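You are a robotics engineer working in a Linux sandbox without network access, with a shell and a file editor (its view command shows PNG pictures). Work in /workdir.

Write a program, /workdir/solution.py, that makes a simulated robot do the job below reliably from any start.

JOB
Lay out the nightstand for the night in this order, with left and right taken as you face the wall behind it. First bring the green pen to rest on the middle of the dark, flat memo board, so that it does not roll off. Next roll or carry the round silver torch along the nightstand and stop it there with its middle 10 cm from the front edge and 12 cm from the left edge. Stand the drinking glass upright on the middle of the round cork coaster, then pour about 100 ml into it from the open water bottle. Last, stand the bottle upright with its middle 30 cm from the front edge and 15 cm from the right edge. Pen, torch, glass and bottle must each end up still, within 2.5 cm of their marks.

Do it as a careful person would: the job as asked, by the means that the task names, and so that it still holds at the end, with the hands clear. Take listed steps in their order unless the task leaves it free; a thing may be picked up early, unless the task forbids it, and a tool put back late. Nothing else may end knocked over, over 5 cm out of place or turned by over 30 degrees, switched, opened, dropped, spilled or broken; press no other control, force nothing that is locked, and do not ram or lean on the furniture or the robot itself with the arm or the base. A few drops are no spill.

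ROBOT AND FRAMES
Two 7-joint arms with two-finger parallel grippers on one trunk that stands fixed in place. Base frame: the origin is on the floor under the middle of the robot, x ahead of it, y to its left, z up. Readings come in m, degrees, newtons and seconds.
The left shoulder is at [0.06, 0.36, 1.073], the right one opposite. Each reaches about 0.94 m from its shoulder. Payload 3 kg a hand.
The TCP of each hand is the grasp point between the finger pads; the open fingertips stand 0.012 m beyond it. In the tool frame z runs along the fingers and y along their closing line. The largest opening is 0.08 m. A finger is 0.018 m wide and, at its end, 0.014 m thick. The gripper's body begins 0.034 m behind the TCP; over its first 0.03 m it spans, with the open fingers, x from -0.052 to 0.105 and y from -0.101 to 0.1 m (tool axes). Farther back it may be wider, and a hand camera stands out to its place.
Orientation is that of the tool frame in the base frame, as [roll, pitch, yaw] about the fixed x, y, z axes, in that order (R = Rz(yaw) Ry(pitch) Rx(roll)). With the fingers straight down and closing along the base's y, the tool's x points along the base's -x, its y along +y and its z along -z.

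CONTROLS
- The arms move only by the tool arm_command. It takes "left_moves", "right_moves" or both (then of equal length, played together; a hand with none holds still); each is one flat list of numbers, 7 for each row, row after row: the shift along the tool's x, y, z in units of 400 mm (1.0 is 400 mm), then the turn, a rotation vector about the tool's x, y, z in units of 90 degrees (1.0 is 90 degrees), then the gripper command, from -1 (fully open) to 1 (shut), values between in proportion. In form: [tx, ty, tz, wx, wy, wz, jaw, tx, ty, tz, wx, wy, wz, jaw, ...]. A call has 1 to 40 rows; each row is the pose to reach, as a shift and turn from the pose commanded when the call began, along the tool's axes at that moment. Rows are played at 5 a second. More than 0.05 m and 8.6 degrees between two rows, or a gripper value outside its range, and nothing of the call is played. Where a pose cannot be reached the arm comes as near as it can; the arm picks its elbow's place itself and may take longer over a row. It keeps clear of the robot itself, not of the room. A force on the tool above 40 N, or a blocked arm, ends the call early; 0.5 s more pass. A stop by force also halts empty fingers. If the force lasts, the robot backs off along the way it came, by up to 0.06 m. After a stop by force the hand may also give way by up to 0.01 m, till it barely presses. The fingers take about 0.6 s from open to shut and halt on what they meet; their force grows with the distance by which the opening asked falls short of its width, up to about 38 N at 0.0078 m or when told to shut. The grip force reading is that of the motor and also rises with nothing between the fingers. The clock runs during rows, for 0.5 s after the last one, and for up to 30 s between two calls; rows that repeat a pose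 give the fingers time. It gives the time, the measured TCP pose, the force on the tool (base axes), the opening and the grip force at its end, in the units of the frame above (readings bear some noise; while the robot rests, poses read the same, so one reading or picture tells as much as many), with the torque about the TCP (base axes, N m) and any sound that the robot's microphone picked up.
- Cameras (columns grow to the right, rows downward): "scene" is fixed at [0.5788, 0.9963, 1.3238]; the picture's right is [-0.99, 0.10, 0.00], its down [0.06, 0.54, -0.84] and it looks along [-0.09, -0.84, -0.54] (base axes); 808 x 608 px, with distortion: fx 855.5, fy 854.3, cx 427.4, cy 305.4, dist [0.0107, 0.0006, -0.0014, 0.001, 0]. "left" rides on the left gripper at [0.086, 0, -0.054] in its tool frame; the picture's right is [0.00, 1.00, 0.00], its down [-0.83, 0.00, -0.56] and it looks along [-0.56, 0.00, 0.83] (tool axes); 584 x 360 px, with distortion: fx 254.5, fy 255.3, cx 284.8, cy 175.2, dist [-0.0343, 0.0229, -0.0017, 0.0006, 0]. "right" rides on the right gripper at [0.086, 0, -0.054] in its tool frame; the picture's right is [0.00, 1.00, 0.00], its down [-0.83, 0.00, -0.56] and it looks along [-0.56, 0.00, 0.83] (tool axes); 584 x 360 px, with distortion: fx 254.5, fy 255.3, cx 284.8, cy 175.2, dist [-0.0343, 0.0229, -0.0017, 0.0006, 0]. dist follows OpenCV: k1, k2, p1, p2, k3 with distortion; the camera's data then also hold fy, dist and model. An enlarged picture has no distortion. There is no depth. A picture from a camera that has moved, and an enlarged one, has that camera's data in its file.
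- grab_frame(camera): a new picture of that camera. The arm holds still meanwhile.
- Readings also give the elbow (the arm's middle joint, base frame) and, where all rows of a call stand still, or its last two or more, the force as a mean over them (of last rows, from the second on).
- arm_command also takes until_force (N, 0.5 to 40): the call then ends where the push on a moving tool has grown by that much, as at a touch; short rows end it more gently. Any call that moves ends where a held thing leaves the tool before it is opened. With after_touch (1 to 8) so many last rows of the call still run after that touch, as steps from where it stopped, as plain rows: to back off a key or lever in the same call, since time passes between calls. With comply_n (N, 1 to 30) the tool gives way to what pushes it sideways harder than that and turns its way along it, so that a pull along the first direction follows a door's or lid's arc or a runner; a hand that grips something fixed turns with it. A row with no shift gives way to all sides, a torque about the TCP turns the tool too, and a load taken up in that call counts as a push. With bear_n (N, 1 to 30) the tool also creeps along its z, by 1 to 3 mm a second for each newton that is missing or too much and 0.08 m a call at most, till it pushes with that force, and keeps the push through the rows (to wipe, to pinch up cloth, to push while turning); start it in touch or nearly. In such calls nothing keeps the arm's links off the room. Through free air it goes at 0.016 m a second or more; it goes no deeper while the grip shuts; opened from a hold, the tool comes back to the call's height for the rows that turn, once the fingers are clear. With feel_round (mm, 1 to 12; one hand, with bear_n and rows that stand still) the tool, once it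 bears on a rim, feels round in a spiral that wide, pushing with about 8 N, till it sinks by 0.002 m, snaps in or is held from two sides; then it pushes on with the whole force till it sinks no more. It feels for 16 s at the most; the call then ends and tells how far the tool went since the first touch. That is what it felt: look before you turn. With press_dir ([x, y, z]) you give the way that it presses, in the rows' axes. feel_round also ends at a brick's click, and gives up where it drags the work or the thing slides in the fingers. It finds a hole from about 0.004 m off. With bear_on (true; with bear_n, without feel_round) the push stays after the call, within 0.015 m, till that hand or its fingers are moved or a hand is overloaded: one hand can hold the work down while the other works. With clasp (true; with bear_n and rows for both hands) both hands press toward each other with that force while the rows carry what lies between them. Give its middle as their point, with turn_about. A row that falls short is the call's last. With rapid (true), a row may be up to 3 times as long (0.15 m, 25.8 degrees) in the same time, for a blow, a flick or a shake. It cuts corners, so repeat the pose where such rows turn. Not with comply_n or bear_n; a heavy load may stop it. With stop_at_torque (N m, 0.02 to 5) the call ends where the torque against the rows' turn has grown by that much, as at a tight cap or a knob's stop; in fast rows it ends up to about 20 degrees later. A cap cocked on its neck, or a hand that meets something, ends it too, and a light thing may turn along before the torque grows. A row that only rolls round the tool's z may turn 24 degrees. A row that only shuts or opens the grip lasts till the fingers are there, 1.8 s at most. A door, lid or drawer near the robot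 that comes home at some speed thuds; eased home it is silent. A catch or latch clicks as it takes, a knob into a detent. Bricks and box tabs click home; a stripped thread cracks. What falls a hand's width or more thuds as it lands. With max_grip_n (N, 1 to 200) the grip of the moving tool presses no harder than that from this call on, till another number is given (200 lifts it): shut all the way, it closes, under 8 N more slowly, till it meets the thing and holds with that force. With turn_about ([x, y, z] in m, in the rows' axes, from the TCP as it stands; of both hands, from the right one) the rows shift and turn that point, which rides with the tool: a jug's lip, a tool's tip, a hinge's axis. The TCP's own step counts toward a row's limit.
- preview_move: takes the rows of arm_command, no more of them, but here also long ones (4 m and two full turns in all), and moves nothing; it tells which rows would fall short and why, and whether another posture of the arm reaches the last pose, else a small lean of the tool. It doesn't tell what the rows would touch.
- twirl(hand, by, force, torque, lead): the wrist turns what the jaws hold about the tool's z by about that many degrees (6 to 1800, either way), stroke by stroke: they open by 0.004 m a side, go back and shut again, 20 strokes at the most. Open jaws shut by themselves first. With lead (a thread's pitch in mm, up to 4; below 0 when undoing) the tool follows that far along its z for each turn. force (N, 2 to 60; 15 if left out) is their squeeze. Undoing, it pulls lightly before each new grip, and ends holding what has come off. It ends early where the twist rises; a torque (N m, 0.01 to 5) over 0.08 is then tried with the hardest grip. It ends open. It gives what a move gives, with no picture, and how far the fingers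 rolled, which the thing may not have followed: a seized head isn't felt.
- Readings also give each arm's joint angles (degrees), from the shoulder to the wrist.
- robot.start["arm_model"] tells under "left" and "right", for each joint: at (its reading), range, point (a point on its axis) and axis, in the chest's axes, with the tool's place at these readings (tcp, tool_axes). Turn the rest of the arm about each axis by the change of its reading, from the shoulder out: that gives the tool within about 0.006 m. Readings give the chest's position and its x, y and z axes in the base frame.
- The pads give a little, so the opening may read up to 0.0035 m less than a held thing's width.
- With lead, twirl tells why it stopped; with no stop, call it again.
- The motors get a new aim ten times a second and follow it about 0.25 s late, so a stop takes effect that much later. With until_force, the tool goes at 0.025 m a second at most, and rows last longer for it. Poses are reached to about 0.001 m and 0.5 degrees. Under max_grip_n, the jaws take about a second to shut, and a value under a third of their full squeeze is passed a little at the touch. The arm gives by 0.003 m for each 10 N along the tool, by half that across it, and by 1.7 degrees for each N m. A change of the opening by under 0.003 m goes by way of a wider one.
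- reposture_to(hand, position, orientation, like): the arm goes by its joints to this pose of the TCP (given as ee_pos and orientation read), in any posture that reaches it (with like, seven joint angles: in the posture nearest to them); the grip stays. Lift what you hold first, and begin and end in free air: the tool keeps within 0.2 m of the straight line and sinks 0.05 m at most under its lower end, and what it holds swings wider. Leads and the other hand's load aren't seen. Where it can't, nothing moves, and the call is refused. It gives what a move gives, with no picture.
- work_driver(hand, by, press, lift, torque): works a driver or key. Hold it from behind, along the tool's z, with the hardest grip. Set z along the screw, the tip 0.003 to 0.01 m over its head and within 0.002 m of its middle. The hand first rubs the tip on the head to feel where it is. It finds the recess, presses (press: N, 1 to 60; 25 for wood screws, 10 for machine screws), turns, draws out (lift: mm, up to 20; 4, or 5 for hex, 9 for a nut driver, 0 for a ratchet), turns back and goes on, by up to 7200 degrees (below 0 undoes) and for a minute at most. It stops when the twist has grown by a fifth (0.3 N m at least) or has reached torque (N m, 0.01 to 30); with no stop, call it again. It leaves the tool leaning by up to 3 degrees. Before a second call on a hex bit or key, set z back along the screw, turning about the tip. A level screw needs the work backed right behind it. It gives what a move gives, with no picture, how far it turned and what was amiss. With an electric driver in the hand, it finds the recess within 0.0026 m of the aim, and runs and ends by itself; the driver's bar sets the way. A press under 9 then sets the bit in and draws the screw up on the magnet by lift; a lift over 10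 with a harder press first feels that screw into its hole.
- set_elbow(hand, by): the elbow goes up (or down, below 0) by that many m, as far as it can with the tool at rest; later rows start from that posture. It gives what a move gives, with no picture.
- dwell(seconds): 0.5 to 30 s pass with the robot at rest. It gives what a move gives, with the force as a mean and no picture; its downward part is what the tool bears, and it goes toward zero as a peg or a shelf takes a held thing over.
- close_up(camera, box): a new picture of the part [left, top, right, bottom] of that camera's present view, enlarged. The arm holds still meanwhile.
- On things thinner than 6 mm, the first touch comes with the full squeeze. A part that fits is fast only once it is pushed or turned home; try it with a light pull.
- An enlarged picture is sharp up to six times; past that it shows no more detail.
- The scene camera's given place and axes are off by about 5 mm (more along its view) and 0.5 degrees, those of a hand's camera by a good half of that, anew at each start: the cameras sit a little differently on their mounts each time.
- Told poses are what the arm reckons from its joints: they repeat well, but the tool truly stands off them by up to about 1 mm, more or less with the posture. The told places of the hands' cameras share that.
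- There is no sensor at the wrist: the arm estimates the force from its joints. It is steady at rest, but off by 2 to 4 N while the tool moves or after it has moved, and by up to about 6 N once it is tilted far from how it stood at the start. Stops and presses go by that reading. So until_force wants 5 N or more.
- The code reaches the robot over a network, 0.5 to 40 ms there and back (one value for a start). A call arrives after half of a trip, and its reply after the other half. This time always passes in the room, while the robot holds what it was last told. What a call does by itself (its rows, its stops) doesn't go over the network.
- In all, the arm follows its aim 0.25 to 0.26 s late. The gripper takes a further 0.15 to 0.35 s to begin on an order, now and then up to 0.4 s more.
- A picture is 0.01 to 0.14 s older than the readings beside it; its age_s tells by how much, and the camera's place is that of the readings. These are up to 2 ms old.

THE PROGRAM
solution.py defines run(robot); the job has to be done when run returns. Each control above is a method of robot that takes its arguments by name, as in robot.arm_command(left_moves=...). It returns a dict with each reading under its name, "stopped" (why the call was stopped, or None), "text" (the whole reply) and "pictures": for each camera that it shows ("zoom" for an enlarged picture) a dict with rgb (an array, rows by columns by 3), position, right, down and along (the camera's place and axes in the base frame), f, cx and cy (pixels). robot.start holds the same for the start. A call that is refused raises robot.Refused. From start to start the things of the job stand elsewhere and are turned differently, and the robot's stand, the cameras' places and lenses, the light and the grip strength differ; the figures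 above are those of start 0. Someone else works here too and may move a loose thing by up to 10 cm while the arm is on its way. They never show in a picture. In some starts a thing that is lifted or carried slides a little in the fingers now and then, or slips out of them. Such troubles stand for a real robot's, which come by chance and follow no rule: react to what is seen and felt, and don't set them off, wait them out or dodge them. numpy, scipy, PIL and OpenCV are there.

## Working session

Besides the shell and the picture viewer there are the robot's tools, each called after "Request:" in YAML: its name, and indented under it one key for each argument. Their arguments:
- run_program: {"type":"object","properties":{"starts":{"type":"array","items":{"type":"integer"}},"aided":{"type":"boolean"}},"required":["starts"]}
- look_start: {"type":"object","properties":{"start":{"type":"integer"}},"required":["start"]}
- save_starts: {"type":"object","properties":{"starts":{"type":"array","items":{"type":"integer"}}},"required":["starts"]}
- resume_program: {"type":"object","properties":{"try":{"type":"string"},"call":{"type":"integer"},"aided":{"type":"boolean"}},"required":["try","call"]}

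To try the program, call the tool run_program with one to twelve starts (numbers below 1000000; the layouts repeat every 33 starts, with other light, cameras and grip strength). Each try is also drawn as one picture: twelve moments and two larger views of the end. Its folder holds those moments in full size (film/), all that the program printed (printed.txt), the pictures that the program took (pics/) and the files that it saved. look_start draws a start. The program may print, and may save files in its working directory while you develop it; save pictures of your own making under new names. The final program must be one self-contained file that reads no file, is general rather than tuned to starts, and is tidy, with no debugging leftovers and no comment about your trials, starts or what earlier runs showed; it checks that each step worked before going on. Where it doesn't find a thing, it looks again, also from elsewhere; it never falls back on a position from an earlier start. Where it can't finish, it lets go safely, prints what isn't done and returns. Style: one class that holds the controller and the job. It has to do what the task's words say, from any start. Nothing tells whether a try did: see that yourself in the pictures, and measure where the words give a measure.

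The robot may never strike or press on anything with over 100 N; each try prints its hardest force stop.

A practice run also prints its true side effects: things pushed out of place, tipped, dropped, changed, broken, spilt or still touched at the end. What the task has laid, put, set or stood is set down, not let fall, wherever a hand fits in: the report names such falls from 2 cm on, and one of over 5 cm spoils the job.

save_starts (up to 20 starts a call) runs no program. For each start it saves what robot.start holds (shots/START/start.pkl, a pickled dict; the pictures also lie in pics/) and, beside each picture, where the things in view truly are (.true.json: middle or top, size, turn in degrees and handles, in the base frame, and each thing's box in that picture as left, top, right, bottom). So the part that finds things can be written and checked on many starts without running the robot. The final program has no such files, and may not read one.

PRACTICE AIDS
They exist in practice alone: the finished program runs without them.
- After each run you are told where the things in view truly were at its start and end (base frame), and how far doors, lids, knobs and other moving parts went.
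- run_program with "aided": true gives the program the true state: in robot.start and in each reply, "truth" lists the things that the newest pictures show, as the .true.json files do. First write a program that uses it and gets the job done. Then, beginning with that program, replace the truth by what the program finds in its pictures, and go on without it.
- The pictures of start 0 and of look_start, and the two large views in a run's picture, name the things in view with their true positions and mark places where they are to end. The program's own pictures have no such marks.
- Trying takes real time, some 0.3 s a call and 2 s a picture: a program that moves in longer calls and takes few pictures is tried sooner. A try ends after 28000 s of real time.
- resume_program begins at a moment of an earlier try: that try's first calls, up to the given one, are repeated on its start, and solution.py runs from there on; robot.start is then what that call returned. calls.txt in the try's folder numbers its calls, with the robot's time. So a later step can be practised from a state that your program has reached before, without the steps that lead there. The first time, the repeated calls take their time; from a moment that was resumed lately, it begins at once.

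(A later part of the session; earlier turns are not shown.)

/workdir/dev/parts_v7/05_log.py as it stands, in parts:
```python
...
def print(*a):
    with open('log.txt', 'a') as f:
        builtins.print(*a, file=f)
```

View /workdir/dev/m1.png

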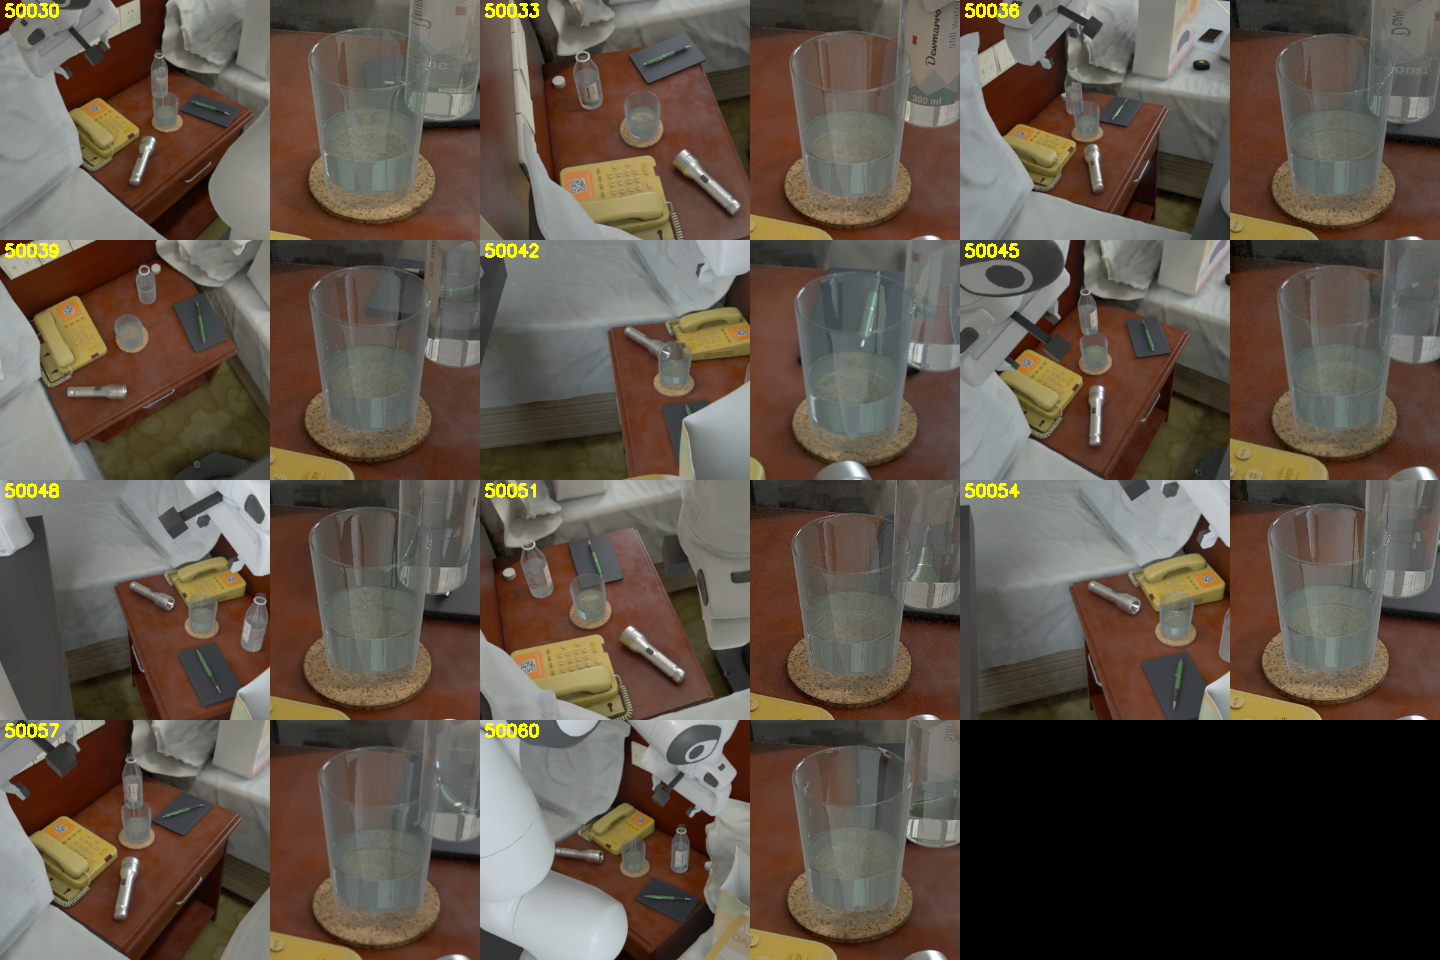

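```bash
cd /workdir; cat dev/calls.py; head -c 1500 runs/046_start50045/calls.txt; ls runs/046_start50045; cat runs/046_start50045/printed.txt
```

```text
"""digest of unaided runs from calls.txt and the zoom pictures' sizes"""
import sys,glob,re
for pat in sys.argv[1:]:
  for run in sorted(glob.glob(f'/workdir/runs/{pat}*')):
    c=[l.split() for l in open(run+'/calls.txt')]; s=''.join({'arm_command':'a','close_up':'c','dwell':'d','reposture_to':'r'}.get(x[3],'?') for x in c)
    goes=[m for m in re.finditer('cc+',s)]
    parts=[]
    for a,b in zip(goes,goes[1:]):
        seg=s[a.end():b.start()]; parts.append('%d%s'%(len(seg),'P%d'%((seg.count('d')-1)//2) if 'd' in seg else ''))
    print(run[-9:],c[-1][1],'s',' '.join(parts),'|',open(run+'/printed.txt').read().strip())
1 1.4 s arm_command
2 3.3 s arm_command
3 3.3 s close_up
4 3.3 s close_up
5 5.0 s arm_command
6 5.9 s arm_command
7 5.9 s close_up
8 6.0 s close_up
9 6.7 s close_up
10 6.7 s close_up
11 16.4 s arm_command
12 16.4 s close_up
13 17.9 s arm_command
14 19.6 s arm_command
15 19.6 s close_up
16 21.2 s arm_command
17 21.2 s close_up
18 23.0 s arm_command
19 26.1 s arm_command
20 26.8 s arm_command
21 26.8 s close_up
22 26.8 s close_up
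23 43.5 s arm_command
24 44.2 s arm_command
25 44.2 s close_up
26 48.2 s arm_command
27 48.2 s close_up
28 51.2 s arm_command
29 52.7 s arm_command
30 52.7 s close_up
31 54.2 s arm_command
32 54.3 s close_up
33 56.0 s arm_command
34 56.0 s close_up
35 57.6 s arm_command
36 59.3 s arm_command
37 60.6 s arm_command
38 63.4 s arm_command
39 65.0 s arm_command
40 65.7 s arm_command
41 67.2 s arm_command
42 69.5 s arm_command
43 73.2 s arm_command
44 73.9 s arm_command
45 75.1 s reposture_to
46 75.1 s close_up
47 75.2 s close_up
48 85.7 s arm_command
49 85.7 s close_up
50 87.8 s arm_command
51 89.5 s arm_command
52 89.5 s close_up
53 91.1 s arm_command
54 91.1 s close_up
55 92.9 s arm_command
56 92.9 s close_up
57 94.9 s arm_command
58 96.5 s arm_command
59 101.0 s arm_command
60 101.0 s close_up
61 103.3 s arm_command
62 104.0 s arm_command
63 105.6 s arm_command
64 107.7 s arm_command
65 111.4 s arm_command
66 112.7 s reposture_to
67 112.7 s close_up
68 112.7 s close_up
69 122.5 s arm_command
70 122.5 s close_up
71 123.7 s arm_command
72 125.8 s arm_commacalls.txt
film
film.png
pics
printed.txt
solution.py
Done; the glass holds about 106 ml.
```

View /workdir/runs/046_start50045/film.png

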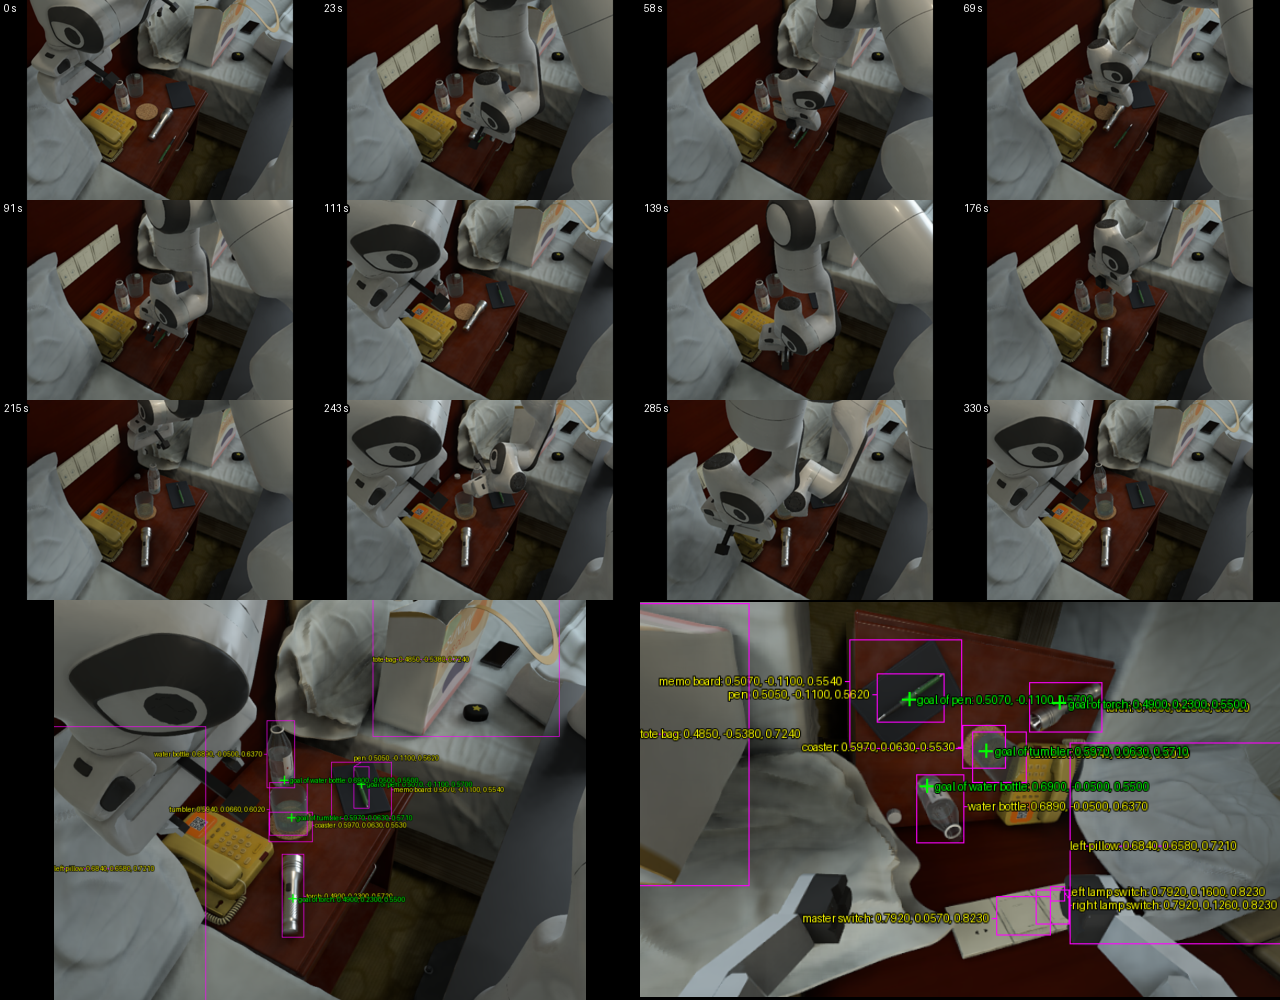

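```bash
cd /workdir; ls runs/046_start50045/film runs/046_start50045/pics | head -120 | tr '\n' ' '; grep -n "def " solution.py
```

```text
runs/046_start50045/film: 00_0s.png 01_23s.png 02_58s.png 03_69s.png 04_91s.png 05_111s.png 06_139s.png 07_176s.png 08_215s.png 09_243s.png 10_285s.png 11_330s.png  runs/046_start50045/pics: 000_left.json 000_left.png 000_right.json 000_right.png 000_scene.json 000_scene.png 003_zoom.json 003_zoom.png 004_zoom.json 004_zoom.png 008_zoom.json 008_zoom.png 009_zoom.json 009_zoom.png 010_zoom.json 010_zoom.png 011_zoom.json 011_zoom.png 014_zoom.json 014_zoom.png 017_zoom.json 017_zoom.png 019_zoom.json 019_zoom.png 024_zoom.json 024_zoom.png 025_zoom.json 025_zoom.png 029_zoom.json 029_zoom.png 031_zoom.json 031_zoom.png 035_zoom.json 035_zoom.png 037_zoom.json 037_zoom.png 039_zoom.json 039_zoom.png 055_zoom.json 055_zoom.png 056_zoom.json 056_zoom.png 059_zoom.json 059_zoom.png 062_zoom.json 062_zoom.png 065_zoom.json 065_zoom.png 067_zoom.json 067_zoom.png 072_zoom.json 072_zoom.png 081_zoom.json 081_zoom.png 082_zoom.json 082_zoom.png 085_zoom.json 085_zoom.png 088_zoom.json 088_zoom.png 090_zoom.json 090_zoom.png 093_zoom.json 093_zoom.png 103_zoom.json 103_zoom.png 104_zoom.json 104_zoom.png 107_zoom.json 107_zoom.png 110_zoom.json 110_zoom.png 112_zoom.json 112_zoom.png 114_zoom.json 114_zoom.png 119_zoom.json 119_zoom.png 127_zoom.json 127_zoom.png 128_zoom.json 128_zoom.png 131_zoom.json 131_zoom.png 134_zoom.json 134_zoom.png 136_zoom.json 136_zoom.png 138_zoom.json 138_zoom.png 149_zoom.json 149_zoom.png 150_zoom.json 150_zoom.png 153_zoom.json 153_zoom.png 156_zoom.json 156_zoom.png 158_zoom.json 158_zoom.png 160_zoom.json 160_zoom.png 163_zoom.json 163_zoom.png 165_zoom.json 124:    def __init__(self, robot):
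146:    def rotation(pose):
155:    def shifted(pose, by):
161:    def spun(vectors, degrees):
168:    def sampled(waypoints, step, turn):
180:    def measured(self, hand):
184:    def joints(self, hand):
187:    def read_pose(self, hand):
192:    def read_chain(self, hand):
199:    def forward(self, hand, angles):
211:    def trace(self, hand, paths):
237:    def arm_spheres(points, axes):
245:    def finger_spheres(opening):
250:    def hand_spheres():
263:    def axis_frame(name, thing):
270:    def surface(self, name, thing, around=12):
279:    def distance(self, name, thing, points):
286:    def overhang(self, name, points):
294:    def top(name):
298:    def block_distance(block, points):
304:    def obstacles(self, skip):
306:        def flat(gap):
309:        def support(name):
318:    def clearance(self, poses, spheres, obstacles):
334:    def tool_spheres(self, opening):
337:    def eased_obstacles(self, name):
343:    def arm_clearance(self, hand, paths, spheres, obstacles):
361:    def tightness(gap, least=GRAZE):
365:    def best_of(self, hand, options, costs, bodies, checked=slice(None), least=GRAZE):
368:        def room(poses):
393:    def strain(ease):
396:    def ways(self, start, ends):
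411:    def way_in(self, grasps):
416:    def grasps(self, hand, name, grip):
449:    def mark(self, name):
455:    def targets(self, name, purpose):
486:    def hindrance(self, name, skins):
495:    def placings(self, name, grasps, grip, purpose):
506:    def plan_grasp(self, hand, name, grip, purpose):
525:    def plan_fetch(self, name, hands, aim):
542:    def loaded_bodies(self, hand):
549:    def plan_carry(self, hand, ends, costs, tails):
574:    def foot(self, hand):
582:    def send(self, hand, places, turns, **options):
592:    def move(self, hand, waypoints, step=0.038, turn=7, exact=True, **options):
611:    def set_jaws(self, hand, opening, **options):
616:    def holds(self, hand, kind):
620:    def camera(self, hand):
628:    def watch(self, hand, station=0):
631:    def travel(self, hand, end, least=SAFE):
638:    def withdraw(self, hand):
652:    def read_picture(self, hand, picture):
668:    def view(self, hand, points=None, margin=0.0):
680:    def read_camera(picture):
685:    def mounted(view, mount):
691:    def project(view, points):
698:    def sample(view, cue, pixels):
702:    def lines(ends, count):
706:    def outlines(self, name, things, eye, count):
733:    def edges(self, view, curves):
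742:    def agreement(self, sights, reach, outside=1):
754:    def fit(self, sights, guess, spread, reaches):
756:        def misfit(change):
779:    def room_sights(self, views, origin, count):
783:    def pad_sights(self, view, tool):
787:    def calibrate(self, views, tools):
789:        def sights(numbers):
809:    def resting(self, name, places):
816:    def sights(self, name, things, views, count):
819:    def refine(self, name, thing, views, spread=0.01):
821:        def sights(place):
827:    def promising(self, name, views, spots):
836:    def search(self, name, views, spots, yaws):
851:    def same_place(name, thing, other, within=0.01):
856:    def likeliest(self, name, views, spots, yaws, before):
866:    def find_nightstand(self):
878:    def survey(self):
899:    def look_closely(self, hand, name):
910:    def still_there(self, hand, name):
917:    def found_again(self, name):
924:    def pour_poses(self, heading, skew, tilts):
939:    def lookout(self):
945:    def plan_pour(self, hand):
955:        def off_sight(points):
967:    def water(self, most=np.inf):
981:    def slide(self, hand):
993:    def sits_well(self, hand):
996:    def tilt(self, hand, way, end, wait):
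1006:    def tip(self, hand, way):
1020:    def pour(self, hand):
1039:    def reach(self, plan, aim):
1052:    def go_in(self, hand, name, opening, entry):
1063:    def take(self, hand, name, kind):
1069:    def let_go(self, hand, opening):
1076:    def set_down(self, hand, height):
1086:    def carry(self, hand, kind, way):
1094:    def carry_leg(self, hand, end):
1110:    def deliver(self, hand, grip, purpose):
1132:    def handle(self, plan, aim):
1152:    def miss(self, name):
1155:    def open_steps(self):
1162:    def choose(self, step):
1177:    def crowding(self, name):
1184:    def work(self):
1207:    def stand_down(self):
1217:    def run(self):
1231:def run(robot):
```

```bash
cd /workdir; python3 - <<'E'
import cv2,numpy as np
r='runs/046_start50045/'
ims=[]
for n in ['film/00_0s','film/03_69s','film/05_111s','film/06_139s']:
    im=cv2.imread(r+n+'.png'); print(im.shape)
    h,w=im.shape[:2]
    c=im[int(h*.42):int(h*.75),int(w*.33):int(w*.66)]
    ims.append(cv2.resize(c,(480,360),interpolation=cv2.INTER_CUBIC))
for n in ['pics/055_zoom','pics/056_zoom','pics/085_zoom','pics/088_zoom','pics/110_zoom']:
    im=cv2.imread(r+n+'.png'); ims.append(cv2.resize(im,(480,360)))
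cv2.imwrite('dev/m2.png',np.vstack([np.hstack(ims[i:i+3]) for i in (0,3,6)]))
E
sed -n 1,145p solution.py
```

```text
(400, 640, 3)
(400, 640, 3)
(400, 640, 3)
(400, 640, 3)
"""Lays out a nightstand: pen on the memo board, torch on its mark, glass on the coaster, a pour, bottle on its mark.

A pose is [x, y, z, heading, pitch, lean_x, lean_y] in m and degrees: the fingers point straight down, are pitched
toward the heading and then leaned by a level rotation vector. A thing is [x, y, z of its foot, yaw]. Places on the
nightstand (u, v) count from the middle of its front edge, u toward the wall and v to the left.
"""
from collections import namedtuple
from contextlib import suppress
from functools import partial
from itertools import product

import cv2
import numpy as np
from scipy.ndimage import gaussian_filter1d, map_coordinates
from scipy.optimize import least_squares
from scipy.spatial.transform import Rotation

HANDS = ('left', 'right')
OTHER = {'left': 'right', 'right': 'left'}
HEADINGS = {'left': (-225, 95), 'right': (-95, 225)}
# Poses from which the hands overlook the nightstand, counted from its front edge; they wait at the first pair.
STATIONS = [{'left': [0.09, 0.3, 0.99, -10, 0, -20, 0], 'right': [0.09, -0.27, 1.0, 10, 0, 20, 0]},
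            {'left': [0.07, 0.19, 1.0, -5, 0, -8, 0], 'right': [0.07, -0.16, 1.0, 5, 0, 8, 0]},
            {'left': [0.17, 0.24, 0.98, -10, -18, -14, 0], 'right': [0.17, -0.2, 0.98, 10, -18, 14, 0]}]
WIDE, SHUT = 0.08, 0.0004
CAMERA = (0.086, 0, -0.054)

TOP, DEPTH, WIDTH = 0.55, 0.40, 0.55
MARKS = {'torch': (0.10, WIDTH / 2 - 0.12), 'bottle': (0.30, 0.15 - WIDTH / 2)}
THINGS = ('board', 'coaster', 'pen', 'torch', 'bottle', 'glass')
RESTS_ON = {'pen': 'board', 'glass': 'coaster'}
STEPS = ('pen', 'torch', 'glass', 'pour', 'bottle')
NEEDS = {'pen': ('pen', 'board'), 'torch': ('torch',), 'glass': ('glass', 'coaster'), 'pour': ('bottle', 'glass'),
         'bottle': ('bottle',)}
ON_MARK, OFF_MARK = 0.012, 0.018    # a step is done within the first, and is taken up again beyond the second
MOST_GOES = 22
POUR_ML, POUR_SLACK = 100, 15
COLLAR = [(radius, 0, 0.1595) for radius in (0.0108, 0.0138, 0.0166)]    # within, on and beside its light ring
COLLAR_SHOWS = 0.4
MOST_SLIDE = 0.008    # a bottle that has slid farther in the fingers is gripped anew before it pours
LEG = 0.024    # how far a bottle that is held by its body is carried between two looks at it
# The inside of the glass: the height of its floor, its radius there, and how that grows with height.
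GLASS_FLOOR, GLASS_BORE, GLASS_TAPER = 0.01, 0.0325, 0.0485
WATER_EDGE = 0.026    # the least step in colour that counts as the water's edge
TILT_YIELD = ((66, 71, 75, 79, 82, 86), (0, 24, 42, 72, 102, 145))    # tilts, and the ml that the bottle gives at each

# Round things: places along the axis and the radius at each. Lying ones have their axis at the given height.
PROFILES = {
    'pen': ([-0.071, -0.054, 0.072], [0.001, 0.005, 0.005]),
    'torch': ([-0.083, -0.04, -0.025, 0.083], [0.022, 0.022, 0.0155, 0.0155]),
    'coaster': ([0, 0.006], [0.05, 0.05]),
    'glass': ([0, 0.092], [0.0355, 0.04]),
    'bottle': ([0, 0.108, 0.12, 0.131, 0.142, 0.152, 0.157, 0.1595, 0.162, 0.175],
               [0.028, 0.028, 0.0255, 0.021, 0.017, 0.0135, 0.0125, 0.0152, 0.0124, 0.0124]),
}
LYING = {'pen': 0.006, 'torch': 0.0193}
SAG = {'pen': 0, 'torch': 0.048}    # the slope toward the thin end
BOARD = (0.11, 0.172)
THICKNESS = {'board': 0.007, 'coaster': 0.006}

# How the round things show: for each part its cue, its profile, and whether each of its two ends has an edge.
PARTS = {
    'pen': [('green', ([-0.018, 0.061], [0.004, 0.004]), (1, 1)), ('grey', ([-0.052, -0.02], [0.004, 0.0045]), (0, 0)),
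            ('light', ([-0.068, -0.054], [0.002, 0.0035]), (0, 0))],
    'torch': [('silver', ([-0.083, -0.04, -0.025, 0.079], [0.0212, 0.0212, 0.0153, 0.0153]), (1, 1))],
    'coaster': [('cork', PROFILES['coaster'], (1, 1))],
    'glass': [('grey', PROFILES['glass'], (1, 1))],
    'bottle': [('grey', ([0, 0.108, 0.12, 0.131, 0.152], [0.0287, 0.0287, 0.026, 0.0217, 0.014]), (1, 0)),
               ('light', ([0.158, 0.16], [0.0152, 0.0152]), (1, 1))],
}
# Straight edges that tell where the nightstand is and how the cameras sit: its top and the switch plate over it in
# (u, v, z), and a finger's dark pad in the tool frame.
TOP_EDGES = [[(0.001, -0.26, 0.535), (0.001, 0.26, 0.535)], [(0.02, -0.274, 0.546), (0.22, -0.274, 0.546)],
             [(0.02, 0.276, 0.546), (0.17, 0.276, 0.546)]]
PLATE_EDGES = [[(0.402, -0.14, 0.778), (0.402, 0.22, 0.778)], [(0.406, -0.14, 0.866), (0.406, 0.22, 0.866)],
               [(0.404, -0.147, 0.785), (0.404, -0.147, 0.86)], [(0.404, 0.2235, 0.785), (0.404, 0.2235, 0.86)]]
PAD_EDGES = [[(0.0087, 0.041, 0.0116), (0.0087, 0.048, 0.0116)], [(0.0087, 0.0495, 0.0094), (0.0087, 0.0495, -0.0036)],
             [(0.0087, 0.0463, -0.0061), (0.0087, 0.0398, -0.0126)]]

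# How well pictures must agree with a thing: at a new place, at a place where it was seen before, and on the way in.
SURE, SURE_AGAIN = 0.6, 0.3
STILL_THERE = {'pen': 0.35, 'torch': 0.2, 'glass': 0.45, 'bottle': 0.14}

# Kinds of hold: the squeeze in N, and the least and greatest opening that tell of a good one.
HOLDS = {'pen': (25, 0.005, 0.0135), 'torch': (40, 0.024, 0.036), 'rim': (40, SHUT, 0.009),
         'neck': (40, 0.02, 0.037), 'body': (40, 0.049, 0.059)}
# Grips to try on each thing: kind, opening on the way in, and how unwelcome it is. A fence drags and does not hold.
GRIPS = {
    'pen': (('pen', 0.026, 0), ('pen', 0.018, 1.5), ('fence', 0.033, 6), ('fence', 0.044, 6)),
    'torch': (('torch', 0.052, 0), ('torch', 0.042, 1.5)),
    'glass': (('rim', 0.026, 0),),
    'bottle': (('neck', 0.056, 0), ('neck', 0.044, 1.5), ('body', WIDE, 1)),
}
# Things are carried low, this far over the board's top: enough for one that slides down in the fingers. A lying one
# may droop as well, and goes higher by a share of the distance from its middle to the grip. One that is seen to have
# slid has less hold to spare, and goes lower by as much, down to a bare gap.
LEAST_RISE = {'pen': 0.011, 'torch': 0.009, 'glass': 0.02, 'bottle': 0.026}
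DROOP, BARE_GAP = 0.25, 0.009

# What stands round the things, as blocks (low corner, high corner, slanted faces as normal and point) in (u, v, z).
FURNITURE = [
    ((0.408, -2, 0), (2, 2, 2), []),                                                         # wall
    ((0.397, -0.16, 0.765), (2, 0.3, 0.88), []),                                             # light switches
    ((0.19, 0.065, 0), (0.39, 0.26, 2), [((-0.113, 0, 1), (0.216, 0, 0.583))]),              # telephone
    ((0.203, 0.161, 0), (0.38, 0.211, 2), [((-0.113, 0, 1), (0.203, 0, 0.614))]),            # its handset
    ((0.176, 0.185, 0), (0.2, 0.28, 0.59), []),                                              # its cord
    ((0.352, -0.213, 0), (0.388, -0.177, 0.567), []),                                        # the bottle's lid
    ((0.22, -2, 0), (2, -0.19, 0.9), [((-0.66, 0.75, 0), (0.343, -0.19, 0))]),               # right pillow
    ((0.205, 0.205, 0), (2, 2, 0.97), [((-0.913, 0, 0.407), (0.205, 0, 0.58))]),             # left pillow
    ((-2, 0.28, 0), (2, 2, 0.575), []),                                                      # left bed
    ((-2, -2, 0), (2, -0.3, 0.575), []),                                                     # right bed
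    ((-0.02, -2, 0), (0.22, -0.42, 0.95), []),                                               # bag on the bed
    ((-0.2, -2, 0), (0.2, -0.52, 1.09), []),                                                 # its handles
]
STAND = ((-2, -0.5, 0), (0.165, 0.5, 0.74), [])
# Gaps that a plan may leave: the least of all, the least without a last resort's price, and more than it ever needs.
GRAZE, SAFE, ROOMY = -0.003, 0.002, 0.02
LAST_RESORT = 25

Plan = namedtuple('Plan', 'cost name hand grip purpose pours way entry')


class NightstandJob:
    def __init__(self, robot):
        self.robot = robot
        self.state = robot.start
        self.chains = {hand: self.read_chain(hand) for hand in HANDS}
        self.pose = {hand: self.read_pose(hand) for hand in HANDS}
        self.opening = {hand: WIDE for hand in HANDS}
        self.postures = {}
        self.origin = np.array([0.38, 0.0, 0.0])
        self.mounts = {hand: np.zeros(6) for hand in HANDS}
        self.white = {}
        self.things = {}
        self.unseen = list(THINGS)
        self.doubted = {}
        self.detours = dict.fromkeys(GRIPS, 0)
        self.held = None
        self.sunk = 0.0
        self.poured = 0.0
        self.passed = set()

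    # ---------------------------------------------------------------- poses and kinematics

    @staticmethod
```

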